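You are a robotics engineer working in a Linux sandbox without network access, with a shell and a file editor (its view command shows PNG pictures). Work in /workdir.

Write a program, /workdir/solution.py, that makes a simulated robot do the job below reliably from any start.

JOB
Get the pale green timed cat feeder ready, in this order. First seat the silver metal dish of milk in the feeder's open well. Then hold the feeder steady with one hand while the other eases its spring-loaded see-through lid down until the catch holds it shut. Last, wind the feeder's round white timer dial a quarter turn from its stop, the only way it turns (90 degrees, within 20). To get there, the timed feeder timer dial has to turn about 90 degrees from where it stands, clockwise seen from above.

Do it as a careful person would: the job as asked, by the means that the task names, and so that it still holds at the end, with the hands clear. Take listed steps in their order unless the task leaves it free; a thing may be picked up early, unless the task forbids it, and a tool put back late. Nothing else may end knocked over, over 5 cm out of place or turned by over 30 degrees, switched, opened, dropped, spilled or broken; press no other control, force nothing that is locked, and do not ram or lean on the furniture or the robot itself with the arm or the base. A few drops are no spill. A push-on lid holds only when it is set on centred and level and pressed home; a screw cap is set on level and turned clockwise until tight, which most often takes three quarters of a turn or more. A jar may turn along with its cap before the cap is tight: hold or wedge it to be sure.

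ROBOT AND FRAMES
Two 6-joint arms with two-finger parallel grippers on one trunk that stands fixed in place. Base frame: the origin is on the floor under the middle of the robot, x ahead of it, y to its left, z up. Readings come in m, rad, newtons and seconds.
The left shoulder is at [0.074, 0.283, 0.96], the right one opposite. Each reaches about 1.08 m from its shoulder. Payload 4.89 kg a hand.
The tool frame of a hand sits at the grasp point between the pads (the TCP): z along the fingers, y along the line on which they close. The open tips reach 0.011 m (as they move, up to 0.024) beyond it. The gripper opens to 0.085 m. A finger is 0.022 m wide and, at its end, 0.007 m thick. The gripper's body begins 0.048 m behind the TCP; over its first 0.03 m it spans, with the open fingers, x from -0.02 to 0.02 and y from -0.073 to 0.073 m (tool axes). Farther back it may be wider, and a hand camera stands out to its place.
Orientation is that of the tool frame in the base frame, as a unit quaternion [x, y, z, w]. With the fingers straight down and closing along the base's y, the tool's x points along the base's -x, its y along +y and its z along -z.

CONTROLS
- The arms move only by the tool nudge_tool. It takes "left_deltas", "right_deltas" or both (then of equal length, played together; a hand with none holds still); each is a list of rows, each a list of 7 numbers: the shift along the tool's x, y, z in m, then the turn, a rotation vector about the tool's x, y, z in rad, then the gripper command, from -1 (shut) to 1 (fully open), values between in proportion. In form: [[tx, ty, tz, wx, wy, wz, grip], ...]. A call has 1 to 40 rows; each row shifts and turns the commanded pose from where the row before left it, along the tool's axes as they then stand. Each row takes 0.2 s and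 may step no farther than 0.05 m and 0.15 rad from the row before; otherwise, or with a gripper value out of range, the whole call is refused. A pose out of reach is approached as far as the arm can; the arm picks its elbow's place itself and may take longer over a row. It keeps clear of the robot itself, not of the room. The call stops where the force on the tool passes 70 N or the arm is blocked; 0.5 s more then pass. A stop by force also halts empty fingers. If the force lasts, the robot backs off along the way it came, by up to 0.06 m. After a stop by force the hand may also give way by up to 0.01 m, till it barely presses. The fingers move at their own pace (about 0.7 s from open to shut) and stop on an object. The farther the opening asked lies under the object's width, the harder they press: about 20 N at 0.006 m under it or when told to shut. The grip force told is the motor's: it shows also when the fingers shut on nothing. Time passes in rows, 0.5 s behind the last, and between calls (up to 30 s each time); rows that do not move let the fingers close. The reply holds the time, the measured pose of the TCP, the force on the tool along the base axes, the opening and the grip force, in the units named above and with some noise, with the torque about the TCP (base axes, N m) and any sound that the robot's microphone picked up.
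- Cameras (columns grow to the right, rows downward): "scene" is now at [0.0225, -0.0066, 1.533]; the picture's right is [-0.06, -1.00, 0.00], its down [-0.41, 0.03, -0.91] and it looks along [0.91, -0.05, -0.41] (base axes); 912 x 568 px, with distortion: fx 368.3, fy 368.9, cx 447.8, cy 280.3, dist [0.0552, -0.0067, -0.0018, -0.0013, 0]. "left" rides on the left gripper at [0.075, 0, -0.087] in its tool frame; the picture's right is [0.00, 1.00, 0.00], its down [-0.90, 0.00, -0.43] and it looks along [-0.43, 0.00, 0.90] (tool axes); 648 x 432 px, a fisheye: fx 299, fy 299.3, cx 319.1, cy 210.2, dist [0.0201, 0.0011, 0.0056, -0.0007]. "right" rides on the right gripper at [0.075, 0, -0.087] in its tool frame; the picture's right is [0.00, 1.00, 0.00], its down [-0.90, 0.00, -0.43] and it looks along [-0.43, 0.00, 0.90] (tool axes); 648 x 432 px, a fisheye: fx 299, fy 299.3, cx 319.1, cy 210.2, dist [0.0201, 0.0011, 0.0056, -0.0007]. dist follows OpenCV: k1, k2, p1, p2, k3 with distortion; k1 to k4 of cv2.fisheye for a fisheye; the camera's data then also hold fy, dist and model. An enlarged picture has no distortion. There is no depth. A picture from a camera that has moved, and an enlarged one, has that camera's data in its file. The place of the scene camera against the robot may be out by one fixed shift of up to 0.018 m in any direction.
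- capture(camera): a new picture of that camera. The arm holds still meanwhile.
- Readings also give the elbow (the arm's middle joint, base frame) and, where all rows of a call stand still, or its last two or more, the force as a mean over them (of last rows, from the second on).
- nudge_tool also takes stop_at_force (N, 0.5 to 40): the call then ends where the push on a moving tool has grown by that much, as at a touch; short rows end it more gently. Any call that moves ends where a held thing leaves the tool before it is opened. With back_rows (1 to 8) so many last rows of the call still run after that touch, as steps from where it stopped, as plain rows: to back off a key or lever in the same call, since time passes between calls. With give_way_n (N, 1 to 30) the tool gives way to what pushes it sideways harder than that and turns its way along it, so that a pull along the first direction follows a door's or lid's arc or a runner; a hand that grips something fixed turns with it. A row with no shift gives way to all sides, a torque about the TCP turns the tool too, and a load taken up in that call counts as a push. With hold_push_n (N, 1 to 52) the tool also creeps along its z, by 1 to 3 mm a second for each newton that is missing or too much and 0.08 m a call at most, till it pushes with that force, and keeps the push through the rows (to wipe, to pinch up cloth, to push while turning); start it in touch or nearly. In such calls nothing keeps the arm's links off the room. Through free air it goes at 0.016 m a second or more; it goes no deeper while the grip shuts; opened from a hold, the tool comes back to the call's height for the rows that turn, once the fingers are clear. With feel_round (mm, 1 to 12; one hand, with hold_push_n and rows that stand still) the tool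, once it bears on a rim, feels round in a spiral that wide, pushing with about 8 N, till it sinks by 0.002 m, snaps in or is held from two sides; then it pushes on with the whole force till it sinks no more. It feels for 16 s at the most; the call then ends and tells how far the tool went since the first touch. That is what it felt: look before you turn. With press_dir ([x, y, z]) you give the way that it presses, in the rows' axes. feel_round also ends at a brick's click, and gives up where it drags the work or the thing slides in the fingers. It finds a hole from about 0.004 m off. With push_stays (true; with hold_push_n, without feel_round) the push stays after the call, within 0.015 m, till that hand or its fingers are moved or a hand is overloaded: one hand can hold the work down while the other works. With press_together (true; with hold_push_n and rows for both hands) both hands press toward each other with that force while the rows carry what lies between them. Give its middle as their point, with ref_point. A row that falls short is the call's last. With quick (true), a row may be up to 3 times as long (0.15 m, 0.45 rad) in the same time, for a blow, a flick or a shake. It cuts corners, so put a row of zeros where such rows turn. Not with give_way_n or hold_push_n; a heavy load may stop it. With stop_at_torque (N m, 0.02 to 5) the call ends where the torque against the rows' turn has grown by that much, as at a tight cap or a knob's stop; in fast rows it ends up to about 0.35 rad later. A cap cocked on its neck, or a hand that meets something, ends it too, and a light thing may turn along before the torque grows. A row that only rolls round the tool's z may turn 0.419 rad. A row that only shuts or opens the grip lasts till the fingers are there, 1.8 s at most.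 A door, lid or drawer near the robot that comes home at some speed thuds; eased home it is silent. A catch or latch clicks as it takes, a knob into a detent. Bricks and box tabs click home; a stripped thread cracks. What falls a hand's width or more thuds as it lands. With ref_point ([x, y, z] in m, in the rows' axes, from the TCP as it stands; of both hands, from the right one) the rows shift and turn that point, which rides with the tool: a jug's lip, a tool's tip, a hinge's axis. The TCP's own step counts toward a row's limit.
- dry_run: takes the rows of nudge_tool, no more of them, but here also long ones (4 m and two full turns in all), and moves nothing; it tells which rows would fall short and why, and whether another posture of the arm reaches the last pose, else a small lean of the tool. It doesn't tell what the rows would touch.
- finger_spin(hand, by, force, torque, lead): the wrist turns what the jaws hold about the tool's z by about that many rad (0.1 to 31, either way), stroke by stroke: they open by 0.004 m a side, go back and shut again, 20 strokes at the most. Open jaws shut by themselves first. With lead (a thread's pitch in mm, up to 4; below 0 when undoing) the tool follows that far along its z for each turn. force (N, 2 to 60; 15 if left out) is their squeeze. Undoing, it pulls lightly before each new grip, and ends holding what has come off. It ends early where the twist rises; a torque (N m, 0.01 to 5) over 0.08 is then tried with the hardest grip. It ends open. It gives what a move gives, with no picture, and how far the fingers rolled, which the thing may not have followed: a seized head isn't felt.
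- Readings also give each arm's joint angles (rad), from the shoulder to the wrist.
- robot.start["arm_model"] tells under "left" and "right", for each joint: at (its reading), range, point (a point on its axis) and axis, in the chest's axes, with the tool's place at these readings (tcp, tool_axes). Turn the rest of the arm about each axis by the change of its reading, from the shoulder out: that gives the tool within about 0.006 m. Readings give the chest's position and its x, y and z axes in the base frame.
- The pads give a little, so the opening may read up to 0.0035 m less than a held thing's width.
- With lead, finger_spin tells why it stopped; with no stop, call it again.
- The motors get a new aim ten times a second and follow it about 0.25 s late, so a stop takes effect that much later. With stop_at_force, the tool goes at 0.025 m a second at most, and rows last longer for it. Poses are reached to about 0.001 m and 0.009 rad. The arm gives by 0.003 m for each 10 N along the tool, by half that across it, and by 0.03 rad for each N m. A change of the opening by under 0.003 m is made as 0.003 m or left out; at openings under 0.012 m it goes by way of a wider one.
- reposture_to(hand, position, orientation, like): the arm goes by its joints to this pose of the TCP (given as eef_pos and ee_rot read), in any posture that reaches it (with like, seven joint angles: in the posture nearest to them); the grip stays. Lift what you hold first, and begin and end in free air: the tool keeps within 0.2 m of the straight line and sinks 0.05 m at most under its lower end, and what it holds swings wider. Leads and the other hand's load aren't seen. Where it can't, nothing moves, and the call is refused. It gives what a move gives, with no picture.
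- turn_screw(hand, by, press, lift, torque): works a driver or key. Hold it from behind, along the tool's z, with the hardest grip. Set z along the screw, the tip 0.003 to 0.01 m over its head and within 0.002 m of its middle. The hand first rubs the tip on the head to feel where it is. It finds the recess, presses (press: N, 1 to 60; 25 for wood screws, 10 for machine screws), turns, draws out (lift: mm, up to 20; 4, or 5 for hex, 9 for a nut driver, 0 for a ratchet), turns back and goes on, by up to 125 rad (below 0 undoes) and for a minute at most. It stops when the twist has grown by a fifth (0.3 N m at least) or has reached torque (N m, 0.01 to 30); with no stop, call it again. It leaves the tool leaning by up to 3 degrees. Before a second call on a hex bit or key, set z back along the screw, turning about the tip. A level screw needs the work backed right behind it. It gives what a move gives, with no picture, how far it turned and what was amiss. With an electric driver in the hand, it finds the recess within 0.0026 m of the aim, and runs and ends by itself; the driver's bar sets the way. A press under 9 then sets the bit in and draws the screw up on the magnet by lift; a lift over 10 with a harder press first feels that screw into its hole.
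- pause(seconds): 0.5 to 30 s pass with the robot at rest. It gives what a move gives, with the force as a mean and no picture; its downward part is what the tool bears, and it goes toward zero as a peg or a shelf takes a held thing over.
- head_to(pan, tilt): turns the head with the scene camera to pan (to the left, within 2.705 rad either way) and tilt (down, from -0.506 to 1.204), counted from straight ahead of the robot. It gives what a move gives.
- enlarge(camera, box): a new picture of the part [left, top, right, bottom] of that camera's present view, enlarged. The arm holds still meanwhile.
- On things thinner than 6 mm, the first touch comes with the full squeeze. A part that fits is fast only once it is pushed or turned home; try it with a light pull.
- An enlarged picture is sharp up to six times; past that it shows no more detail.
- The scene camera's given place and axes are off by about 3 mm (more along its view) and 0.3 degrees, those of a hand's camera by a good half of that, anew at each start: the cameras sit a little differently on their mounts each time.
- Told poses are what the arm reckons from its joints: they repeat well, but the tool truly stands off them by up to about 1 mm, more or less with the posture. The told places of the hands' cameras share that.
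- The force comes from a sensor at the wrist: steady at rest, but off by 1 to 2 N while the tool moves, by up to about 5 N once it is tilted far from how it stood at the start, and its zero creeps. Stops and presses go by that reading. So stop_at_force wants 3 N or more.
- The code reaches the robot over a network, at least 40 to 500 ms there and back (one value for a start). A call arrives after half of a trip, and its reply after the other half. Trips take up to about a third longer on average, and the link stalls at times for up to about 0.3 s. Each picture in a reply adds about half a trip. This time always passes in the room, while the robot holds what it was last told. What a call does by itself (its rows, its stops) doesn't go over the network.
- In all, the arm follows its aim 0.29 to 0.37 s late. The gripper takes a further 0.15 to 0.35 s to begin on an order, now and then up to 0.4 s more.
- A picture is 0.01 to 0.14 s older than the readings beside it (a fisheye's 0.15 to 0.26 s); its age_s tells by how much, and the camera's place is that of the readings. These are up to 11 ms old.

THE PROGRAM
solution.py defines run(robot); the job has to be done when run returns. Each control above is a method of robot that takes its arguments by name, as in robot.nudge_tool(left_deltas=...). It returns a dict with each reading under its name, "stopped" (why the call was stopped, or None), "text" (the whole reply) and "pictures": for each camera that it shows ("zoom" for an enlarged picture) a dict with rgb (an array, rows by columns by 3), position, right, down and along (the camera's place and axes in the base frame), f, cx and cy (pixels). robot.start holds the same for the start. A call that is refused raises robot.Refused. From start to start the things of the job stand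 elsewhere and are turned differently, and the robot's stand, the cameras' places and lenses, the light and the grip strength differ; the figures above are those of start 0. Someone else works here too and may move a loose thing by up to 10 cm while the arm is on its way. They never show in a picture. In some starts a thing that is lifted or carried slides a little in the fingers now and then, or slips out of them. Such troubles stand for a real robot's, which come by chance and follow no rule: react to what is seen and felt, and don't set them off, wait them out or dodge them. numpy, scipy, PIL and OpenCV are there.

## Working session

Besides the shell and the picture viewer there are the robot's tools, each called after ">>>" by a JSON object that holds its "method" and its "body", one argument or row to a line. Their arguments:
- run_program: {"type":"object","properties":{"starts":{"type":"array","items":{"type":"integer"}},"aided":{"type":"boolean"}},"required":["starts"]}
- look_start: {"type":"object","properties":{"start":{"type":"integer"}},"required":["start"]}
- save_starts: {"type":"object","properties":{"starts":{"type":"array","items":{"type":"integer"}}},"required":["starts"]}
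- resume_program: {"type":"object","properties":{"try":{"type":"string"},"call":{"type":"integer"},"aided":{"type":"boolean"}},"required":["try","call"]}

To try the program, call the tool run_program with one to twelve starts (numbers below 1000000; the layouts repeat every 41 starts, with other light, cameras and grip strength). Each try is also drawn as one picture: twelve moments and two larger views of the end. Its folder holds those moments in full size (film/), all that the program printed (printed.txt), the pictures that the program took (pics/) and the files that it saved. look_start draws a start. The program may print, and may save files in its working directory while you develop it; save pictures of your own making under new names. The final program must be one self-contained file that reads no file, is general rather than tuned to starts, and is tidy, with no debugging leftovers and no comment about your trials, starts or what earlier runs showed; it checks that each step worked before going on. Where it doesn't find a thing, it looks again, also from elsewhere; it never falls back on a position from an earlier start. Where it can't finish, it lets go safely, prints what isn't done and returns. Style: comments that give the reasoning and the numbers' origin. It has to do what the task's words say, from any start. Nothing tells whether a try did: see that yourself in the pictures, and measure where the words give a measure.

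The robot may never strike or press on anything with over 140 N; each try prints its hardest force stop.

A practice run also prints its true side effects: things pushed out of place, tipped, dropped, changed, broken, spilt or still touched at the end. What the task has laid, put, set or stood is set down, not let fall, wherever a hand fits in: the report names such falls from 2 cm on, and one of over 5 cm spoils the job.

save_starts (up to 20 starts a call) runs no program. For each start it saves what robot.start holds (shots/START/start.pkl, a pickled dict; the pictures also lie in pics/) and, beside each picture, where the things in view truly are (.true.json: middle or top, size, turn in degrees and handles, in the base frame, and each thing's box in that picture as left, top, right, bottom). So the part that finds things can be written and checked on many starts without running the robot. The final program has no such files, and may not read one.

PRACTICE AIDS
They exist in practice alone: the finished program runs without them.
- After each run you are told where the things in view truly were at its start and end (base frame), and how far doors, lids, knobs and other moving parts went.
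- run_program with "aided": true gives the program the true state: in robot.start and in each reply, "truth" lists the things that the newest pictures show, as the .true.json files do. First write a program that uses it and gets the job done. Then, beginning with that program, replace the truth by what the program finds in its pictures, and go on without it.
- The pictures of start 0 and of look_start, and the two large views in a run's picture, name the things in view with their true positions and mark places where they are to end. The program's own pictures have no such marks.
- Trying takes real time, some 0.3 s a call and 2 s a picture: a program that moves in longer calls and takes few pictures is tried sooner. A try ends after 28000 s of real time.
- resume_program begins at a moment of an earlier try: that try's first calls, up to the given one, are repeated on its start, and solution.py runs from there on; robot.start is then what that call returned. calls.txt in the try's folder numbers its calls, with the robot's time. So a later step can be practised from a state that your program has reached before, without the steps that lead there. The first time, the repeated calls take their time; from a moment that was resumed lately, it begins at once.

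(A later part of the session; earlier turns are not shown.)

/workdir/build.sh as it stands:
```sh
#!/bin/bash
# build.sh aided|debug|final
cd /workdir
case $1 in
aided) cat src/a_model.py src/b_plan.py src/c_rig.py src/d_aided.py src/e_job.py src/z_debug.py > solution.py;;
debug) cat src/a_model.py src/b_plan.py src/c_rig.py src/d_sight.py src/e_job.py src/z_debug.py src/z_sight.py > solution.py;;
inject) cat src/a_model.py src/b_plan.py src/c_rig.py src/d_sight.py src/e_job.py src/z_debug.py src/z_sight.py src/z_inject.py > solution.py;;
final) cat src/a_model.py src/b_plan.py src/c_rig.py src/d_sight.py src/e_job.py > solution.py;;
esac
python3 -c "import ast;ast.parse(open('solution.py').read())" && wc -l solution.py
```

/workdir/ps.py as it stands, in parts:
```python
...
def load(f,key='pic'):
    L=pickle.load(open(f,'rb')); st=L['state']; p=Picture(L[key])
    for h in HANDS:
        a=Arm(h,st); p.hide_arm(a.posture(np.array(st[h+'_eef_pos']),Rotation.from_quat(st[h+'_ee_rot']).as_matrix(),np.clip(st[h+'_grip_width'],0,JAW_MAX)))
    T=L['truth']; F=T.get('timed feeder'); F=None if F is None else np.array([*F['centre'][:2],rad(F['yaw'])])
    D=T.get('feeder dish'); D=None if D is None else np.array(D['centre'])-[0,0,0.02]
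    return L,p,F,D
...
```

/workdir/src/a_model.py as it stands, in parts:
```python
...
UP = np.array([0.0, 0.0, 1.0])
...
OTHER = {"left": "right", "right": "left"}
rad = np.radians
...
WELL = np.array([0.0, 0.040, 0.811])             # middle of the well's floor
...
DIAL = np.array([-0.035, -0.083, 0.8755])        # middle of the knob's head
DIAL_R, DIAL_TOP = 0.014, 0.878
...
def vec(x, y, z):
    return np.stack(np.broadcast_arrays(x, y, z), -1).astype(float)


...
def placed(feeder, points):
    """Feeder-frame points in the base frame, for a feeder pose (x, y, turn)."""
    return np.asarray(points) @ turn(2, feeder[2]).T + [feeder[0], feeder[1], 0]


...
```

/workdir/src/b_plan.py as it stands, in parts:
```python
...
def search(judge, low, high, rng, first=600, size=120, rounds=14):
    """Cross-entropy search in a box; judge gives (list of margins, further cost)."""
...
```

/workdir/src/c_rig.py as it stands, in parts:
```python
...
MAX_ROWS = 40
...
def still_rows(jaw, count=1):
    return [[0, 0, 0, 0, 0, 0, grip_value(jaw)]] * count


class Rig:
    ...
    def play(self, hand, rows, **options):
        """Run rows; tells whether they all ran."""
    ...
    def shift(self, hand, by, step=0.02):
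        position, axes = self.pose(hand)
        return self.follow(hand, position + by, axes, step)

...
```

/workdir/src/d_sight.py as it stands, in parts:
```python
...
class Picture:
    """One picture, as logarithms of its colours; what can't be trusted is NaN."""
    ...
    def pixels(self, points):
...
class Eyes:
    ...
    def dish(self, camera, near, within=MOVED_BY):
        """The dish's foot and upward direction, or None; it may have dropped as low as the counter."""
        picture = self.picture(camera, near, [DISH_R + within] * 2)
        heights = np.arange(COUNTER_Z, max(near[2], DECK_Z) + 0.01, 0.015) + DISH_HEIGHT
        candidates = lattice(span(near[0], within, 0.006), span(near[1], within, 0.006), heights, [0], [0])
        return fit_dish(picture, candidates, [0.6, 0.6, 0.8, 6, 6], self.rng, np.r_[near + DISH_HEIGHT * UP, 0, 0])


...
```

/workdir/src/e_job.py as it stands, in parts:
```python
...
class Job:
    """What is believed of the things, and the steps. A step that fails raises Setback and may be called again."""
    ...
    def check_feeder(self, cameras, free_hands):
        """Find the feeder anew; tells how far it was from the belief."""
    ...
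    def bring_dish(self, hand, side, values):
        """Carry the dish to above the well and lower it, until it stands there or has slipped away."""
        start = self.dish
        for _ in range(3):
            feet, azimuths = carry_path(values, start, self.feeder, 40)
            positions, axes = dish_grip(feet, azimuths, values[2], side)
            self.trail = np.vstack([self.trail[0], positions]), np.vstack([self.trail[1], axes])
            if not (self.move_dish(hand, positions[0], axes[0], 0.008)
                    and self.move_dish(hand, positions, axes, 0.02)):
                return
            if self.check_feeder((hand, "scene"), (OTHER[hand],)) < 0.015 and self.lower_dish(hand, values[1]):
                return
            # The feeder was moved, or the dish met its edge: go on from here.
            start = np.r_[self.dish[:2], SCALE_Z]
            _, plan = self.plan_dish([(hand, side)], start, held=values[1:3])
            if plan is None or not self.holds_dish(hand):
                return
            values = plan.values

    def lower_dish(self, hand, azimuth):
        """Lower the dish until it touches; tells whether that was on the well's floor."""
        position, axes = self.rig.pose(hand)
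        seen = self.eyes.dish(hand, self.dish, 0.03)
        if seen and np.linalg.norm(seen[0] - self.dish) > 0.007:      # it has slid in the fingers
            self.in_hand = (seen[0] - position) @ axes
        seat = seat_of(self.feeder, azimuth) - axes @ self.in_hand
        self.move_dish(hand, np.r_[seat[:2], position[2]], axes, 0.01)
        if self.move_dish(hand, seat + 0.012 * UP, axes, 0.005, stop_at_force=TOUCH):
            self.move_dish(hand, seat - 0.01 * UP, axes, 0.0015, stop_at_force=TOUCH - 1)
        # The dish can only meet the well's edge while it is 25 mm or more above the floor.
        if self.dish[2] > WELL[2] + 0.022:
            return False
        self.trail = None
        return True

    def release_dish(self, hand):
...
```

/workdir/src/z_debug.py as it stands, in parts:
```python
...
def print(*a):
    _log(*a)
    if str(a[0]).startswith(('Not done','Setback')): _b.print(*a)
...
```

```bash
cd /workdir; for s in 42 44 45; do grep -n -A12 "INJECT before bring" runs/022_start$s/log.txt | cut -c1-230;  grep -A10 "INJECT before lower" runs/022_start$s/log.txt | cut -c1-230; echo; done
```

```text
21:   INJECT before bring_dish [ 0.829  0.209 -1.464] [ 0.897 -0.01   0.814]
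22-39.0 bring_dish<seat_dish l 5 [0.853 0.035 0.881] w 0.0036 F [0.1, 0.2, -1.0] Fo [0.3, 1.1, -1.4]  
23-42.5 bring_dish<seat_dish l 14 [0.828 0.257 0.921] w 0.0036 F [0.3, 0.2, -1.2] Fo [0.5, 1.2, -1.4]  
24-   SEE feeder 6 left ok [ 0.867  0.218 -1.46 ] vs belief [37.4  9.3  0.2] vs true [0.6 1.4 0.3] share 0.95 firm 2.2 n 40
25-   plan ('left', 1, 0) (0.18, 0.82, array([ 2.329,  2.326, -0.054, -0.005, -0.008,  0.006,  0.006, -0.012, -0.003]))
26-45.3 bring_dish<seat_dish l 3 [0.828 0.256 0.933] w 0.0036 F [0.0, 0.3, -1.4] Fo [0.7, 1.1, -1.6]  
27-46.9 bring_dish<seat_dish l 4 [0.865 0.265 0.923] w 0.0036 F [0.2, 0.1, -0.8] Fo [0.5, 0.7, -1.4]  
28-   SEE feeder 7 left ok [ 0.868  0.219 -1.452] vs belief [1.  0.5 0.5] vs true [1.7 1.9 0.8] share 0.96 firm 1.5 n 27
29-   INJECT before lower_dish [ 0.868  0.219 -1.452] [0.909 0.221 0.882]
30-   SEE dish 8 left ok [0.911 0.226 0.885] vs belief [2.2 4.9 2.7] vs true (array([ 2.8,  1. , -5.2]), 2) tilt [-0.9 -1.6] share 0.91 n 21
31-49.1 lower_dish<bring_dish l 3 [0.871 0.279 0.924] w 0.0036 F [-0.1, 0.4, -0.9] Fo [0.6, 1.0, -1.6]  
32-52.4 lower_dish<bring_dish l 13 [0.871 0.279 0.87 ] w 0.0036 F [0.0, 0.2, -1.2] Fo [0.7, 0.9, -1.5] TOUCH 
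33-53.8 set_jaw<release_dish l 1 [0.871 0.278 0.871] w 0.0122 F [0.9, -2.3, 1.8] Fo [0.3, 0.5, -1.5]  
   INJECT before lower_dish [ 0.868  0.219 -1.452] [0.909 0.221 0.882]
   SEE dish 8 left ok [0.911 0.226 0.885] vs belief [2.2 4.9 2.7] vs true (array([ 2.8,  1. , -5.2]), 2) tilt [-0.9 -1.6] share 0.91 n 21
49.1 lower_dish<bring_dish l 3 [0.871 0.279 0.924] w 0.0036 F [-0.1, 0.4, -0.9] Fo [0.6, 1.0, -1.6]  
52.4 lower_dish<bring_dish l 13 [0.871 0.279 0.87 ] w 0.0036 F [0.0, 0.2, -1.2] Fo [0.7, 0.9, -1.5] TOUCH 
53.8 set_jaw<release_dish l 1 [0.871 0.278 0.871] w 0.0122 F [0.9, -2.3, 1.8] Fo [0.3, 0.5, -1.5]  
55.6 back_off<release_dish l 5 [0.853 0.291 0.937] w 0.013 F [0.2, 0.4, 0.1] Fo [0.6, 0.5, -1.5]  
   SEE feeder 9 left ok [ 0.866  0.224 -1.436] vs belief [-2.1  5.2  0.9] vs true [0.5 2.1 0.7] share 0.79 firm 4.2 n 31
   SEE dish 10 left ok [0.915 0.235 0.804] vs belief [  5.8  13.1 -24.5] vs true (array([ 3. ,  1.5, -7.2]), 0) tilt [-0.1 -1.4] share 1.00 n 35
   INJECT before shut_lid [ 0.822  0.247 -1.436] [0.915 0.235 0.804]
   plan right (0.36, 0.95, array([ 0.013, -0.077,  0.967,  0.236, -0.775,  1.499, -0.991,  0.034, -0.784,  0.812,  0.145,  0.26 ]))
62.0 travel<park l 14 [0.451 0.403 1.15 ] w 0.013 F [0.5, 0.6, 0.0] Fo [0.0, 1.3, -1.4]  

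22:   INJECT before bring_dish [ 0.709  0.166 -1.642] [ 0.797 -0.082  0.816]
23-41.5 bring_dish<seat_dish r 5 [ 0.755 -0.128  0.881] w 0.0031 F [-0.5, 0.5, -2.4] Fo [-0.5, 0.7, 0.1]  
24-45.2 bring_dish<seat_dish r 15 [0.709 0.119 0.923] w 0.0031 F [-0.7, 0.6, -1.5] Fo [-0.9, 1.0, 0.2]  
25-   SEE feeder 6 right ok [ 0.753  0.187 -1.652] vs belief [44.  21.  -0.6] vs true [1.  0.9 0.4] share 0.97 firm 4.8 n 28
26-   plan ('right', 1, 0) (0.2, 0.82, array([ 3.985,  3.979,  0.037,  0.001,  0.001,  0.003, -0.004, -0.012, -0.006]))
27-47.5 bring_dish<seat_dish r 2 [0.71  0.119 0.928] w 0.0031 F [-1.2, 1.1, -1.9] Fo [-1.1, 0.7, -0.2]  
28-49.0 bring_dish<seat_dish r 4 [0.753 0.14  0.923] w 0.0031 F [-0.9, 0.8, -2.2] Fo [-1.0, 1.2, 0.2]  
29-   SEE feeder 7 right ok [ 0.752  0.186 -1.652] vs belief [-0.6 -0.6  0. ] vs true [0.4 0.4 0.4] share 0.89 firm 4.2 n 25
30-   INJECT before lower_dish [ 0.752  0.186 -1.652] [0.795 0.186 0.882]
31-   SEE dish 8 right ok [0.796 0.184 0.885] vs belief [ 1.5 -2.2  3.4] vs true (array([ 1.2,  0.7, -1.6]), 2) tilt [ 2.2 -0.3] share 1.00 n 25
32-50.8 lower_dish<bring_dish r 3 [0.758 0.152 0.923] w 0.0031 F [-1.2, 0.4, -2.6] Fo [-0.5, 0.8, 0.0]  
33-54.1 lower_dish<bring_dish r 13 [0.758 0.152 0.865] w 0.0031 F [-0.3, 0.9, -1.6] Fo [-0.6, 0.8, 0.2]  
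34-57.5 lower_dish<bring_dish r 17 [0.757 0.152 0.85 ] w 0.0031 F [-0.6, 0.6, -0.4] Fo [-1.1, 0.8, 0.2] TOUCH 
   INJECT before lower_dish [ 0.752  0.186 -1.652] [0.795 0.186 0.882]
   SEE dish 8 right ok [0.796 0.184 0.885] vs belief [ 1.5 -2.2  3.4] vs true (array([ 1.2,  0.7, -1.6]), 2) tilt [ 2.2 -0.3] share 1.00 n 25
50.8 lower_dish<bring_dish r 3 [0.758 0.152 0.923] w 0.0031 F [-1.2, 0.4, -2.6] Fo [-0.5, 0.8, 0.0]  
54.1 lower_dish<bring_dish r 13 [0.758 0.152 0.865] w 0.0031 F [-0.3, 0.9, -1.6] Fo [-0.6, 0.8, 0.2]  
57.5 lower_dish<bring_dish r 17 [0.757 0.152 0.85 ] w 0.0031 F [-0.6, 0.6, -0.4] Fo [-1.1, 0.8, 0.2] TOUCH 
58.7 set_jaw<release_dish r 1 [0.757 0.153 0.85 ] w 0.0129 F [-0.7, 0.6, -0.5] Fo [-1.2, 1.0, 0.2]  
60.4 back_off<release_dish r 5 [0.741 0.139 0.917] w 0.0129 F [-0.4, 1.1, -1.3] Fo [-1.0, 1.1, 0.1]  
   SEE feeder 9 right ok [ 0.753  0.186 -1.652] vs belief [ 0.7 -0.3 -0. ] vs true [1.1 0.1 0.4] share 1.00 firm 5.6 n 32
   SEE dish 10 right ok [0.801 0.193 0.809] vs belief [6.9 8.4 0. ] vs true (array([ 2. ,  1.5, -2.3]), 0) tilt [ 0.2 -1.4] share 1.00 n 34
   INJECT before shut_lid [ 0.712  0.178 -1.652] [0.801 0.193 0.809]
   plan left (0.34, 0.93, array([ 0.002, -0.061, -1.205,  0.125, -1.357,  3.022,  0.347,  0.03 ,  1.029,  1.115, -0.11 ,  0.097]))

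26:   INJECT before bring_dish [ 0.784  0.142 -1.363] [ 0.848 -0.082  0.817]
27-60.1 bring_dish<seat_dish l 4 [ 0.8   -0.041  0.881] w 0.0044 F [-0.5, 0.6, -1.8] Fo [-0.8, -0.5, -0.3]  
28-63.7 bring_dish<seat_dish l 14 [0.778 0.189 0.923] w 0.0044 F [-0.3, 0.0, -1.0] Fo [-0.6, -0.7, -0.4]  
29-   SEE feeder 7 left ok [ 0.826  0.136 -1.357] vs belief [41.8 -5.5  0.3] vs true [2.  2.3 0.3] share 1.00 firm 1.9 n 37
30-   plan ('left', 1, 0) (0.19, 0.82, array([ 2.412,  2.431, -0.054, -0.01 , -0.002,  0.003,  0.003, -0.033,  0.   ]))
31-66.5 bring_dish<seat_dish l 3 [0.778 0.19  0.937] w 0.0044 F [0.0, 0.1, -1.9] Fo [-0.7, -0.7, -0.4]  
32-68.1 bring_dish<seat_dish l 4 [0.819 0.183 0.922] w 0.0044 F [-0.6, 0.1, -1.2] Fo [-0.7, -0.5, -0.2]  
33-   SEE feeder 8 left ok [ 0.826  0.136 -1.368] vs belief [ 0.3 -0.7 -0.7] vs true [ 2.3  1.6 -0.4] share 0.96 firm 1.5 n 27
34-   INJECT before lower_dish [ 0.826  0.136 -1.368] [0.867 0.143 0.882]
35-   SEE dish 9 left ok [0.871 0.148 0.884] vs belief [3.5 4.7 2.5] vs true (array([ 3.8,  1.6, -0.9]), 3) tilt [-1.8 -2. ] share 0.91 n 21
36-70.4 lower_dish<bring_dish l 3 [0.806 0.186 0.922] w 0.0044 F [-0.1, 0.2, -1.5] Fo [-0.9, -0.8, -0.6]  
37-73.8 lower_dish<bring_dish l 13 [0.808 0.186 0.865] w 0.0044 F [-0.4, -0.3, -1.0] Fo [-0.8, -0.8, 0.0]  
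38-76.9 lower_dish<bring_dish l 17 [0.807 0.186 0.853] w 0.0044 F [0.0, 0.0, 0.5] Fo [-0.9, -0.9, -0.4] TOUCH 
   INJECT before lower_dish [ 0.826  0.136 -1.368] [0.867 0.143 0.882]
   SEE dish 9 left ok [0.871 0.148 0.884] vs belief [3.5 4.7 2.5] vs true (array([ 3.8,  1.6, -0.9]), 3) tilt [-1.8 -2. ] share 0.91 n 21
70.4 lower_dish<bring_dish l 3 [0.806 0.186 0.922] w 0.0044 F [-0.1, 0.2, -1.5] Fo [-0.9, -0.8, -0.6]  
73.8 lower_dish<bring_dish l 13 [0.808 0.186 0.865] w 0.0044 F [-0.4, -0.3, -1.0] Fo [-0.8, -0.8, 0.0]  
76.9 lower_dish<bring_dish l 17 [0.807 0.186 0.853] w 0.0044 F [0.0, 0.0, 0.5] Fo [-0.9, -0.9, -0.4] TOUCH 
78.1 set_jaw<release_dish l 1 [0.808 0.185 0.854] w 0.012 F [2.6, -3.0, 2.3] Fo [-0.6, -0.9, -0.4]  
80.0 back_off<release_dish l 5 [0.788 0.197 0.92 ] w 0.0128 F [-0.1, 0.2, -1.1] Fo [-0.6, -0.5, -0.5]  
   SEE feeder 10 left ok [ 0.824  0.138 -1.367] vs belief [-1.9  2.   0.1] vs true [ 1.4  0.6 -0.3] share 1.00 firm 5.5 n 43
   SEE dish 11 left ok [0.858 0.152 0.809] vs belief [-10.   10.3  -3. ] vs true (array([ 5.1,  1. , -1.8]), 0) tilt [-0.5 -0.4] share 0.91 n 31
   INJECT before shut_lid [ 0.788  0.117 -1.367] [0.858 0.152 0.809]
   plan left (0.25, 0.99, array([-0.07 , -0.061, -1.172,  0.238,  1.486,  3.156,  0.273,  0.025,  1.198,  1.214, -0.055,  0.029]))
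```

```bash
cd /workdir; for f in runs/0{1[0-9],2[0-9]}_start*/log.txt; do echo -n "$f: "; grep -B1 "lower_dish" $f | grep "SEE dish" | head -1 | sed 's/.*vs belief/vs belief/' | cut -c1-130; grep "!!!" $f; done 2>/dev/null | grep -v ": $" | cut -c1-200
```

```text
runs/010_start0/log.txt: runs/010_start2/log.txt: runs/010_start21/log.txt: runs/010_start34/log.txt: runs/010_start6/log.txt: runs/010_start8/log.txt: runs/011_start10/log.txt: vs belief [ 1.1  0.5 -
runs/011_start11/log.txt: vs belief [-0.5  0.2  3.5] vs true (array([-0.1,  1.5,  0.1]), 2) tilt [ 0.7 -0.3] share 0.96 n 24
runs/011_start12/log.txt: vs belief [5.6 2.3 2.1] vs true (array([ 7.7,  0.1, -6.4]), 2) tilt [-0.2 -3.7] share 0.84 n 21
runs/011_start3/log.txt: vs belief [-0.2 -3.6  4.7] vs true (array([-0.8, -0.2,  3.1]), 3) tilt [ 0.1 -0.3] share 0.87 n 20
runs/011_start4/log.txt: vs belief [-1.4 -1.9  6.5] vs true (array([-1.9, -1. ,  4.1]), 2) tilt [-0.5  0.4] share 0.92 n 23
runs/011_start5/log.txt: vs belief [ 1.6 -2.2 -5.6] vs true (array([ 3.2, -0.9, -6.3]), 3) tilt [-0.9 -2.2] share 0.88 n 23
runs/011_start7/log.txt: vs belief [-5.2  3.9  5.7] vs true (array([-3.5,  2.9,  0.2]), 3) tilt [-0.2 -2. ] share 0.96 n 24
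runs/011_start9/log.txt: vs belief [-1.4  0.2  1.1] vs true (array([-1.9, -1.8,  1.9]), 2) tilt [-2.2 -0.9] share 1.00 n 24
runs/012_start13/log.txt: vs belief [-0.1  0.6  5.3] vs true None tilt [-1.1 -1.5] share 0.84 n 21
runs/012_start14/log.txt: vs belief [-2.7 -1.7  2.3] vs true None tilt [-2.6 -1.9] share 1.00 n 23
runs/012_start15/log.txt: vs belief [-1.3 -0.3  3.6] vs true None tilt [ 2.2 -2.3] share 1.00 n 25
runs/012_start16/log.txt: vs belief [-0.6  3.3  2.9] vs true None tilt [-0.  -2.4] share 0.96 n 24
runs/012_start17/log.txt: vs belief [-0.4 -0.   2.5] vs true None tilt [ 2.7 -1.5] share 1.00 n 23
runs/012_start18/log.txt: vs belief [-1.9  1.4 -2. ] vs true None tilt [-1.5 -0. ] share 0.96 n 25
runs/012_start19/log.txt: vs belief [-1.6 -2.   2.2] vs true None tilt [ 0.2 -1.5] share 0.96 n 23
runs/012_start20/log.txt: vs belief [-4.   0.7  5.4] vs true None tilt [ 0.1 -1.6] share 1.00 n 22
runs/012_start22/log.txt: vs belief [-4.   4.2  2.1] vs true None tilt [ 4.5 -1. ] share 0.84 n 21
runs/012_start23/log.txt: vs belief [1.  1.4 3.2] vs true None tilt [-1.5 -1.3] share 1.00 n 24
runs/016_start22/log.txt: vs belief [-2.4  3.1  2.1] vs true (array([-1.5,  5. , -4.8]), 3) tilt [3.4 0.2] share 0.88 n 22
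runs/016_start34/log.txt: vs belief [-2.7 -2.4  4. ] vs true (array([-2.1, -1.7,  2.8]), 2) tilt [ 1.2 -0.5] share 0.85 n 22
runs/018_start41/log.txt: vs belief [ 0.1 -0.9  2.4] vs true (array([ 2.9, -1.1, -0.7]), 1) tilt [-0.4 -0.9] share 0.88 n 23
runs/018_start43/log.txt: vs belief [-3.3  0.9  4.1] vs true (array([-1.1,  0.6, -0.8]), 2) tilt [ 0.4 -1.6] share 0.78 n 18
runs/018_start47/log.txt: vs belief [-0.3  1.3  3. ] vs true (array([ 2. ,  1.9, -2.7]), 3) tilt [ 1.1 -2.9] share 0.88 n 22
runs/018_start49/log.txt: vs belief [ 1.6 -1.2  2.9] vs true (array([ 3.4, -2. , -2.4]), 3) tilt [-0. -3.] share 0.92 n 24
runs/018_start56/log.txt: vs belief [-4.   1.3  5. ] vs true (array([-1.9,  0.3,  1.3]), 3) tilt [-2.9 -0.4] share 0.96 n 23
runs/018_start62/log.txt: vs belief [1.8 2.7 3.9] vs true (array([ 3.7, -1. , -0.2]), 3) tilt [-2.8  0.8] share 0.58 n 14
runs/018_start67/log.txt: vs belief [-1.1  3.   4. ] vs true (array([ 0.1,  4.7, -3.5]), 3) tilt [ 2.3 -2.5] share 0.96 n 24
runs/018_start76/log.txt: vs belief [0.6 2.4 3. ] vs true (array([ 1.4, -0.2,  0.1]), 3) tilt [-2.6 -0.2] share 0.96 n 23
runs/021_start46/log.txt: vs belief [-2.2  2.9  3.9] vs true (array([0.7, 3. , 0.9]), 1) tilt [ 0.  -0.9] share 1.00 n 25
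runs/021_start49/log.txt: vs belief [ 4.1 -2.3  0.5] vs true (array([ 5.9, -2.9, -4.1]), 3) tilt [-1.7 -3.7] share 0.92 n 24
runs/021_start50/log.txt: vs belief [-2.1  2.2 -0.8] vs true (array([-1.9,  2.5,  1.3]), 3) tilt [-0.7 -0.6] share 0.96 n 25
runs/021_start62/log.txt: vs belief [ 3.  -3.3  1.6] vs true (array([ 5.1, -7.3, -2.2]), 3) tilt [-3.8  0.6] share 0.64 n 16
runs/021_start65/log.txt: vs belief [1.1 3.3 4.7] vs true (array([3. , 1.1, 0.5]), 2) tilt [-2.2 -0.7] share 0.96 n 23
runs/021_start73/log.txt: vs belief [ 1.1 -1.7 -2.4] vs true (array([ 1.7, -3.9, -5.9]), 2) tilt [-4.2  1. ] share 0.96 n 25
runs/022_start42/log.txt: vs belief [2.2 4.9 2.7] vs true (array([ 2.8,  1. , -5.2]), 2) tilt [-0.9 -1.6] share 0.91 n 21
runs/022_start44/log.txt: vs belief [ 1.5 -2.2  3.4] vs true (array([ 1.2,  0.7, -1.6]), 2) tilt [ 2.2 -0.3] share 1.00 n 25
runs/022_start45/log.txt: vs belief [3.5 4.7 2.5] vs true (array([ 3.8,  1.6, -0.9]), 3) tilt [-1.8 -2. ] share 0.91 n 21
```

```bash
cd /workdir; ls runs/021_start49/pics | tail -8; ls runs/021_start49/film; python3 - <<'EOF'
import pickle,cv2,numpy as np,glob
import importlib.util
src=''.join(open(f'src/{n}.py').read() for n in('a_model','b_plan','c_rig','d_sight'))
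exec(src)
tiles=[]
for f in sorted(glob.glob('runs/02[12]_start*/look_*_feeder_*.pkl')):
    pass
import os
for d in sorted(glob.glob('runs/02[12]_start*')):
    f=sorted(glob.glob(d+'/look_*_feeder_*.pkl'))[-1]
    L=pickle.load(open(f,'rb')); p=Picture(L['pic']); t=L['truth']['timed feeder']; fe=np.array([*t['centre'][:2],rad(t['yaw'])])
    g=np.linspace(-0.035,0.035,280); X,Y=np.meshgrid(g,-g)
    pts=placed(fe,vec(X+DIAL[0],Y+DIAL[1],DIAL_TOP))
    uv=np.float32(p.pixels(pts)); tiles.append(cv2.remap(L['pic']['rgb'],uv,None,cv2.INTER_CUBIC))
while len(tiles)%5: tiles.append(tiles[0]*0)
cv2.imwrite('v.png',np.vstack([np.hstack(tiles[i:i+5]) for i in range(0,len(tiles),5)])[...,::-1])
EOF
```

```text
033_right.json
033_right.png
034_right.json
034_right.png
040_left.json
040_left.png
060_left.json
060_left.png
00_0s.png
01_6s.png
02_22s.png
03_28s.png
04_40s.png
05_51s.png
06_66s.png
07_81s.png
08_97s.png
09_103s.png
10_116s.png
11_129s.png
```

View /workdir/v.png

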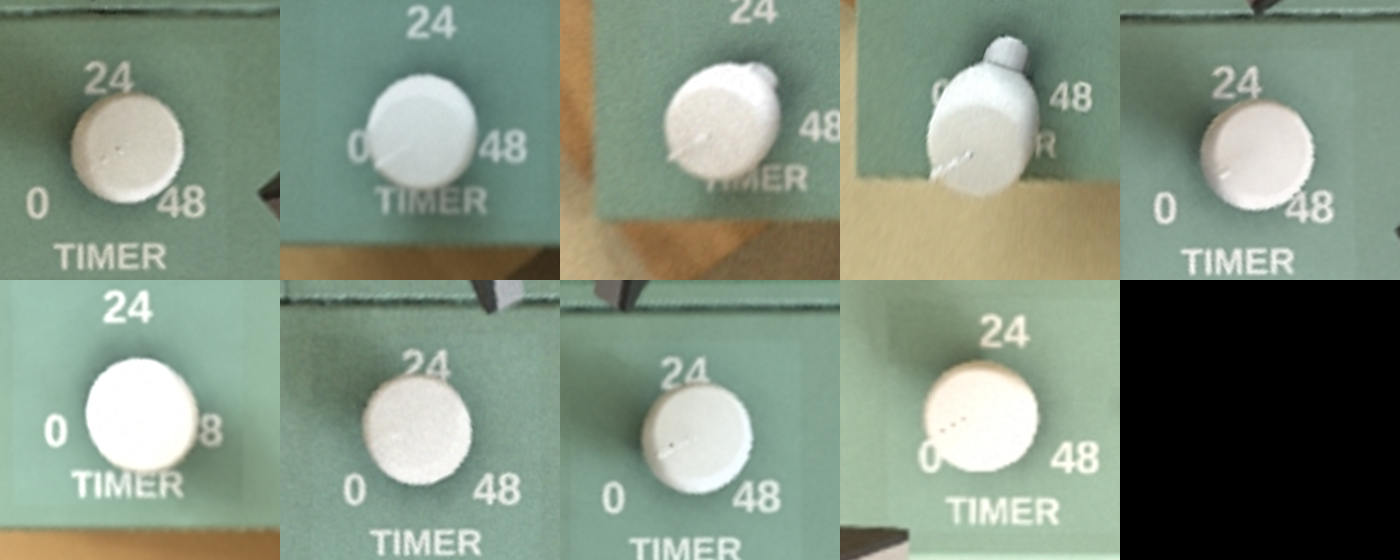

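```bash
cd /workdir; python3 - <<'EOF'
p='src/e_job.py'; s=open(p).read()
s=s.replace('''        start = self.dish
        for _ in range(3):
''','''        start = self.dish
        # A touch above the floor is the well's edge, unless it recurs: then the dish hangs lower than believed.
        for doubt in (0.012, 0.017, 0.022):
''')
s=s.replace('''            if self.check_feeder((hand, "scene"), (OTHER[hand],)) < 0.015 and self.lower_dish(hand, values[1]):
                return
''','''            if (self.check_feeder((hand, "scene"), (OTHER[hand],)) < 0.015
                    and self.lower_dish(hand, values[1]) < doubt):
                self.trail = None
                return
''')
s=s.replace('''"""Lower the dish until it touches; tells whether that was on the well's floor."""''','''"""Lower the dish until it touches; tells how far above the well's floor that was."""''')
s=s.replace('''        # The dish can only meet the well's edge while it is 25 mm or more above the floor.
        if self.dish[2] > WELL[2] + 0.022:
            return False
        self.trail = None
        return True
''','''        return self.dish[2] - WELL[2]
''')
open(p,'w').write(s)
EOF
cat > src/z_inject.py <<'EOF'

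# ---- fault injection: the dish really slips out just after the lift; later the lid is missed once
_r=np.random.default_rng()
_md=Job.move_dish; _n=[0]
def _wrapped(self,hand,positions,axes,step,**k):
    _n[0]+=1
    if _n[0]==2:
        cut=int(_r.choice([2,8,14]))
        _md(self,hand,positions[:cut],axes[:cut],step,**k)
        print('   INJECT drop',self.dish)
        self.rig.play(hand,still_rows(0.03)); self.rig.shift(hand,0.035*UP); self.rig.play(hand,still_rows(0))
        return False
    return _md(self,hand,positions,axes,step,**k)
Job.move_dish=_wrapped
_lp=lid_path; _m=[0]
def lid_path(values,feeder,count):
    p=_lp(values,feeder,count)
    if count==MAX_ROWS+1:
        _m[0]+=1
        if _m[0]==1:
            print('   INJECT lid stops short')
            k=np.minimum(np.arange(count),8)
            p=p._replace(positions=p.positions[k],axes=p.axes[k],jaws=p.jaws[k],inward=p.inward*0)
    return p
EOF
./build.sh inject
```

```text
1497 solution.py
```

>>> {"method": "run_program", "body": {
  "starts": [48,51,52,53],
  "aided": true
}}

```text
start 48: the program ran to its end; ended at 201 s after 79 calls; force stops 0; side effects: none; picture: runs/023_start48/film.png
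truly, at the start (base frame, m): feeder dish middle [0.795, -0.049, 0.838], turned -90.0 degrees; timed feeder well top [0.811, 0.174, 0.811], turned 180.0 degrees; timed feeder middle [0.811, 0.214, 0.83], turned 180.0 degrees; timed feeder lid middle [0.81, 0.072, 0.942], turned to 105.0 degrees (shut 0.0, open 105.0); timed feeder timer dial middle [0.846, 0.297, 0.872], turned to 0.0 degrees (shut 0.0, open 240.0); food scale tare button middle [0.691, -0.104, 0.819], slid to -0.0 (shut 0.0, open 0.002); food bowl middle [0.737, -0.259, 0.821], turned -90.0 degrees; food scale middle [0.777, -0.049, 0.809], turned -90.0 degrees
truly, at the end (base frame, m): feeder dish middle [0.812, 0.172, 0.831], turned -97.0 degrees; timed feeder well top [0.812, 0.173, 0.811], turned 179.0 degrees; timed feeder middle [0.812, 0.213, 0.83], turned 179.0 degrees; timed feeder lid middle [0.811, 0.171, 0.865], turned to -0.0 degrees (shut 0.0, open 105.0); timed feeder timer dial middle [0.848, 0.295, 0.872], turned to 92.3 degrees (shut 0.0, open 240.0); timed feeder catch key middle [0.763, 0.293, 0.863], slid to -0.0 (shut 0.0, open 0.002); cat basket middle [0.865, 0.665, 0.947], turned -90.0 degrees; food scale middle [0.777, -0.049, 0.809], turned -90.0 degrees; kibble jar middle [0.987, -0.05, 0.87], turned -90.0 degrees; food scale tare button middle [0.691, -0.104, 0.819], slid to -0.0 (shut 0.0, open 0.002)
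truly, parts that move: timed feeder lid turns from 0 (shut) to 105 (open) degrees: 105 at the start, -0 to 105 on the way, -0 at the end; timed feeder timer dial turns from 0 (shut) to 240 (open) degrees: 0 at the start, 0 to 99.6 on the way, 92.3 at the end; food scale tare button slides from 0 (shut) to 2 (open) mm: -0 at the start, -0 to -0 on the way, -0 at the end; timed feeder catch key slides from 0 (shut) to 2 (open) mm: -0 at the start, -0 to -0 on the way, -0 at the end; left cat cabinet door turns from 0 (shut) to 105 (open) degrees: 0 at the start, 0 to 0 on the way, 0 at the end
Setback: the dish is not in the well
Setback: the lid's catch did not take

start 51: the program ran to its end; ended at 228 s after 82 calls; force stops 0; side effects: none; picture: runs/023_start51/film.png
truly, at the start (base frame, m): feeder dish middle [0.895, -0.181, 0.838], turned -90.0 degrees; timed feeder well top [0.937, 0.1, 0.811], turned 151.0 degrees; timed feeder middle [0.956, 0.135, 0.83], turned 151.0 degrees; timed feeder lid middle [0.887, 0.011, 0.942], turned to 105.0 degrees (shut 0.0, open 105.0); timed feeder timer dial middle [1.027, 0.191, 0.872], turned to 0.0 degrees (shut 0.0, open 240.0); food scale tare button middle [0.791, -0.236, 0.819], slid to -0.0 (shut 0.0, open 0.002)
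truly, at the end (base frame, m): feeder dish middle [0.94, 0.093, 0.831], turned -106.0 degrees; timed feeder well top [0.936, 0.096, 0.811], turned 152.0 degrees; timed feeder middle [0.955, 0.132, 0.83], turned 152.0 degrees; timed feeder lid middle [0.935, 0.095, 0.865], turned to -0.0 degrees (shut 0.0, open 105.0); timed feeder timer dial middle [1.025, 0.188, 0.872], turned to 94.1 degrees (shut 0.0, open 240.0); timed feeder catch key middle [0.949, 0.226, 0.863], slid to -0.0 (shut 0.0, open 0.002); kibble jar middle [1.087, -0.1, 0.87], turned -90.0 degrees; cat basket middle [0.965, 0.615, 0.947], turned -90.0 degrees; food scale middle [0.877, -0.181, 0.809], turned -90.0 degrees
truly, parts that move: timed feeder lid turns from 0 (shut) to 105 (open) degrees: 105 at the start, -0 to 105 on the way, -0 at the end; timed feeder timer dial turns from 0 (shut) to 240 (open) degrees: 0 at the start, 0 to 101.4 on the way, 94.1 at the end; food scale tare button slides from 0 (shut) to 2 (open) mm: -0 at the start, -0 to -0 on the way, -0 at the end; timed feeder catch key slides from 0 (shut) to 2 (open) mm: -0 at the start, -0 to -0 on the way, -0 at the end
Setback: the dish is not in the well
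Setback: the lid's catch did not take

start 52: the program ran to its end; ended at 189 s after 80 calls; force stops 0; side effects: something was spilt; picture: runs/023_start52/film.png
truly, at the start (base frame, m): feeder dish middle [0.845, -0.208, 0.838], turned -90.0 degrees; timed feeder well top [0.815, 0.124, 0.811], turned 18.0 degrees; timed feeder middle [0.828, 0.086, 0.83], turned 18.0 degrees; timed feeder lid middle [0.784, 0.22, 0.942], turned to 105.0 degrees (shut 0.0, open 105.0); timed feeder timer dial middle [0.821, -0.004, 0.872], turned to 0.0 degrees (shut 0.0, open 240.0); food scale tare button middle [0.741, -0.263, 0.819], slid to -0.0 (shut 0.0, open 0.002)
truly, at the end (base frame, m): feeder dish middle [0.821, 0.119, 0.831], turned -111.0 degrees; timed feeder well top [0.816, 0.122, 0.811], turned 19.0 degrees; timed feeder middle [0.829, 0.085, 0.83], turned 19.0 degrees; timed feeder lid middle [0.817, 0.124, 0.865], turned to -0.0 degrees (shut 0.0, open 105.0); timed feeder timer dial middle [0.824, -0.005, 0.872], turned to 94.2 degrees (shut 0.0, open 240.0); timed feeder catch key middle [0.903, 0.026, 0.863], slid to -0.0 (shut 0.0, open 0.002); food scale middle [0.827, -0.208, 0.809], turned -90.0 degrees; kibble jar middle [1.037, -0.1, 0.87], turned -90.0 degrees; food scale tare button middle [0.741, -0.263, 0.819], slid to -0.0 (shut 0.0, open 0.002)
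truly, parts that move: timed feeder lid turns from 0 (shut) to 105 (open) degrees: 105 at the start, -0 to 105 on the way, -0 at the end; timed feeder timer dial turns from 0 (shut) to 240 (open) degrees: 0 at the start, 0 to 100.9 on the way, 94.2 at the end; food scale tare button slides from 0 (shut) to 2 (open) mm: -0 at the start, -0 to -0 on the way, -0 at the end; timed feeder catch key slides from 0 (shut) to 2 (open) mm: -0 at the start, -0 to -0 on the way, -0 at the end; spinning cat toy power switch turns from 0 (shut) to 24 (open) degrees: -0 at the start, -0 to -0 on the way, -0 at the end; spinning cat toy arm turns from 0 (shut) to 360 (open) degrees: 0 at the start, 0 to 0 on the way, 0 at the end; left cat cabinet door turns from 0 (shut) to 105 (open) degrees: 0 at the start, 0 to 0 on the way, 0 at the end
Setback: the dish is not in the well
Setback: the lid's catch did not take

start 53: the program ran to its end; ended at 200 s after 80 calls; force stops 0; side effects: none; picture: runs/023_start53/film.png
truly, at the start (base frame, m): feeder dish middle [0.809, -0.15, 0.838], turned -90.0 degrees; timed feeder well top [0.904, 0.129, 0.811], turned -60.0 degrees; timed feeder middle [0.869, 0.109, 0.83], turned -60.0 degrees; timed feeder lid middle [0.992, 0.179, 0.942], turned to 105.0 degrees (shut 0.0, open 105.0); timed feeder timer dial middle [0.78, 0.098, 0.872], turned to 0.0 degrees (shut 0.0, open 240.0); food scale tare button middle [0.705, -0.205, 0.819], slid to -0.0 (shut 0.0, open 0.002)
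truly, at the end (base frame, m): feeder dish middle [0.906, 0.126, 0.831], turned -87.0 degrees; timed feeder well top [0.902, 0.128, 0.811], turned -60.0 degrees; timed feeder middle [0.868, 0.108, 0.83], turned -60.0 degrees; timed feeder lid middle [0.904, 0.128, 0.865], turned to -0.0 degrees (shut 0.0, open 105.0); timed feeder timer dial middle [0.778, 0.097, 0.872], turned to 93.5 degrees (shut 0.0, open 240.0); timed feeder catch key middle [0.824, 0.025, 0.863], slid to -0.0 (shut 0.0, open 0.002); food scale middle [0.791, -0.15, 0.809], turned -90.0 degrees; food scale tare button middle [0.705, -0.205, 0.819], slid to -0.0 (shut 0.0, open 0.002); kibble jar middle [1.037, -0.1, 0.87], turned -90.0 degrees; food bowl middle [0.751, -0.36, 0.821], turned -90.0 degrees
truly, parts that move: timed feeder lid turns from 0 (shut) to 105 (open) degrees: 105 at the start, -0 to 105 on the way, -0 at the end; timed feeder timer dial turns from 0 (shut) to 240 (open) degrees: 0 at the start, 0 to 100 on the way, 93.5 at the end; food scale tare button slides from 0 (shut) to 2 (open) mm: -0 at the start, -0 to -0 on the way, -0 at the end; timed feeder catch key slides from 0 (shut) to 2 (open) mm: -0 at the start, -0 to -0 on the way, -0 at the end
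Setback: the dish is not in the well
Setback: the lid's catch did not take
```

```bash
cd /workdir; python3 - <<'EOF'
import glob,re,numpy as np
Z=[];T=[];S=[]
for f in sorted(glob.glob('runs/0[12]*_start*/log.txt')):
    L=open(f).read().split('\n')
    idx=[i for i,l in enumerate(L) if 'back_off<release_dish' in l or 'release_dish' in l or 'back_off<seat_dish' in l]
    if not idx: continue
    for l in L[idx[-1]:idx[-1]+8]:
        if 'SEE dish' in l:
            m=re.search(r'(ok|FAIL) \[(.*?)\].*tilt \[(.*?)\] share (\S+) n (\d+)',l)
            p=np.array(m[2].split(),float); t=np.hypot(*np.array(m[3].split(),float))
            Z.append(p[2]);T.append(t);S.append((m[1],float(m[4]),int(m[5])))
            break
print(len(Z)); print(np.sort(np.round((np.array(Z)-0.811)*1000))); print(np.sort(np.round(T,1))); print(sorted(S)[:8])
EOF
grep -h FAIL runs/02*/log.txt runs/018*/log.txt | cut -c1-200
```

```text
41
[-7. -4. -4. -3. -3. -3. -3. -3. -3. -3. -2. -2. -2. -2. -2. -2. -2. -2.
 -2. -2. -2. -1. -1. -1. -1. -1. -1. -1. -1. -1. -1.  0.  0.  1.  1.  1.
  1.  1.  1.  3.  3.]
[0.1 0.1 0.1 0.2 0.2 0.2 0.3 0.3 0.3 0.3 0.4 0.4 0.4 0.4 0.5 0.5 0.5 0.6
 0.6 0.6 0.6 0.6 0.6 0.6 0.7 0.8 0.8 0.8 0.8 0.8 0.9 1.  1.2 1.2 1.3 1.3
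 1.4 1.4 1.4 1.4 2.4]
[('ok', 0.91, 31), ('ok', 1.0, 33), ('ok', 1.0, 34), ('ok', 1.0, 34), ('ok', 1.0, 34), ('ok', 1.0, 34), ('ok', 1.0, 34), ('ok', 1.0, 34)]
   SEE feeder 4 left FAIL [ 0.881  0.198 -1.577] vs belief [ 2.6 -0.1 -0.3] vs true [0.6 0.9 0.6] share 0.58 firm 0.5 n 14
   SEE dish 5 left FAIL [0.936 0.073 0.884] vs belief [ 3.  -3.3  1.6] vs true (array([ 5.1, -7.3, -2.2]), 3) tilt [-3.8  0.6] share 0.64 n 16
   SEE dish 3 left FAIL [ 0.77  -0.105  0.865] vs belief [-63.4  71.4  47.1] vs true (array([-74.8, -21.5,  47.1]), 0) tilt [-5.6 -2.7] share 0.62 n 15
   SEE feeder 4 left FAIL [ 0.815  0.212 -3.155] vs belief [ 5.9  2.6 -1. ] vs true [ 4.4 -2.2 -0.8] share 0.76 firm 0.7 n 13
   SEE feeder 4 left FAIL [0.958 0.131 2.638] vs belief [ 3.3 -0.   0.1] vs true [ 1.7 -1.6 -0.9] share 1.00 firm 0.3 n 6
   SEE dish 9 right FAIL [0.824 0.122 0.88 ] vs belief [ 3.3 -3.5 -0.7] vs true (array([  3.5,   1.8, -12.8]), 13) tilt [ 1.2 -2.2] share 0.62 n 15
   SEE feeder 4 left FAIL [ 0.868  0.112 -1.052] vs belief [ 3.4  1.9 -0.5] vs true [-1.2  2.8 -0.3] share 1.00 firm 0.1 n 9
   SEE dish 5 left FAIL [1.017 0.18  0.886] vs belief [-3.3  0.9  4.1] vs true (array([-1.1,  0.6, -0.8]), 2) tilt [ 0.4 -1.6] share 0.78 n 18
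   SEE feeder 2 scene FAIL [0.965 0.106 2.261] vs belief [-1.  -0.7  0.6] vs true [ 0.7 -0.8  0.5] share 0.95 firm 0.7 n 21
   SEE dish 6 left FAIL [0.937 0.08  0.888] vs belief [1.8 2.7 3.9] vs true (array([ 3.7, -1. , -0.2]), 3) tilt [-2.8  0.8] share 0.58 n 14
```

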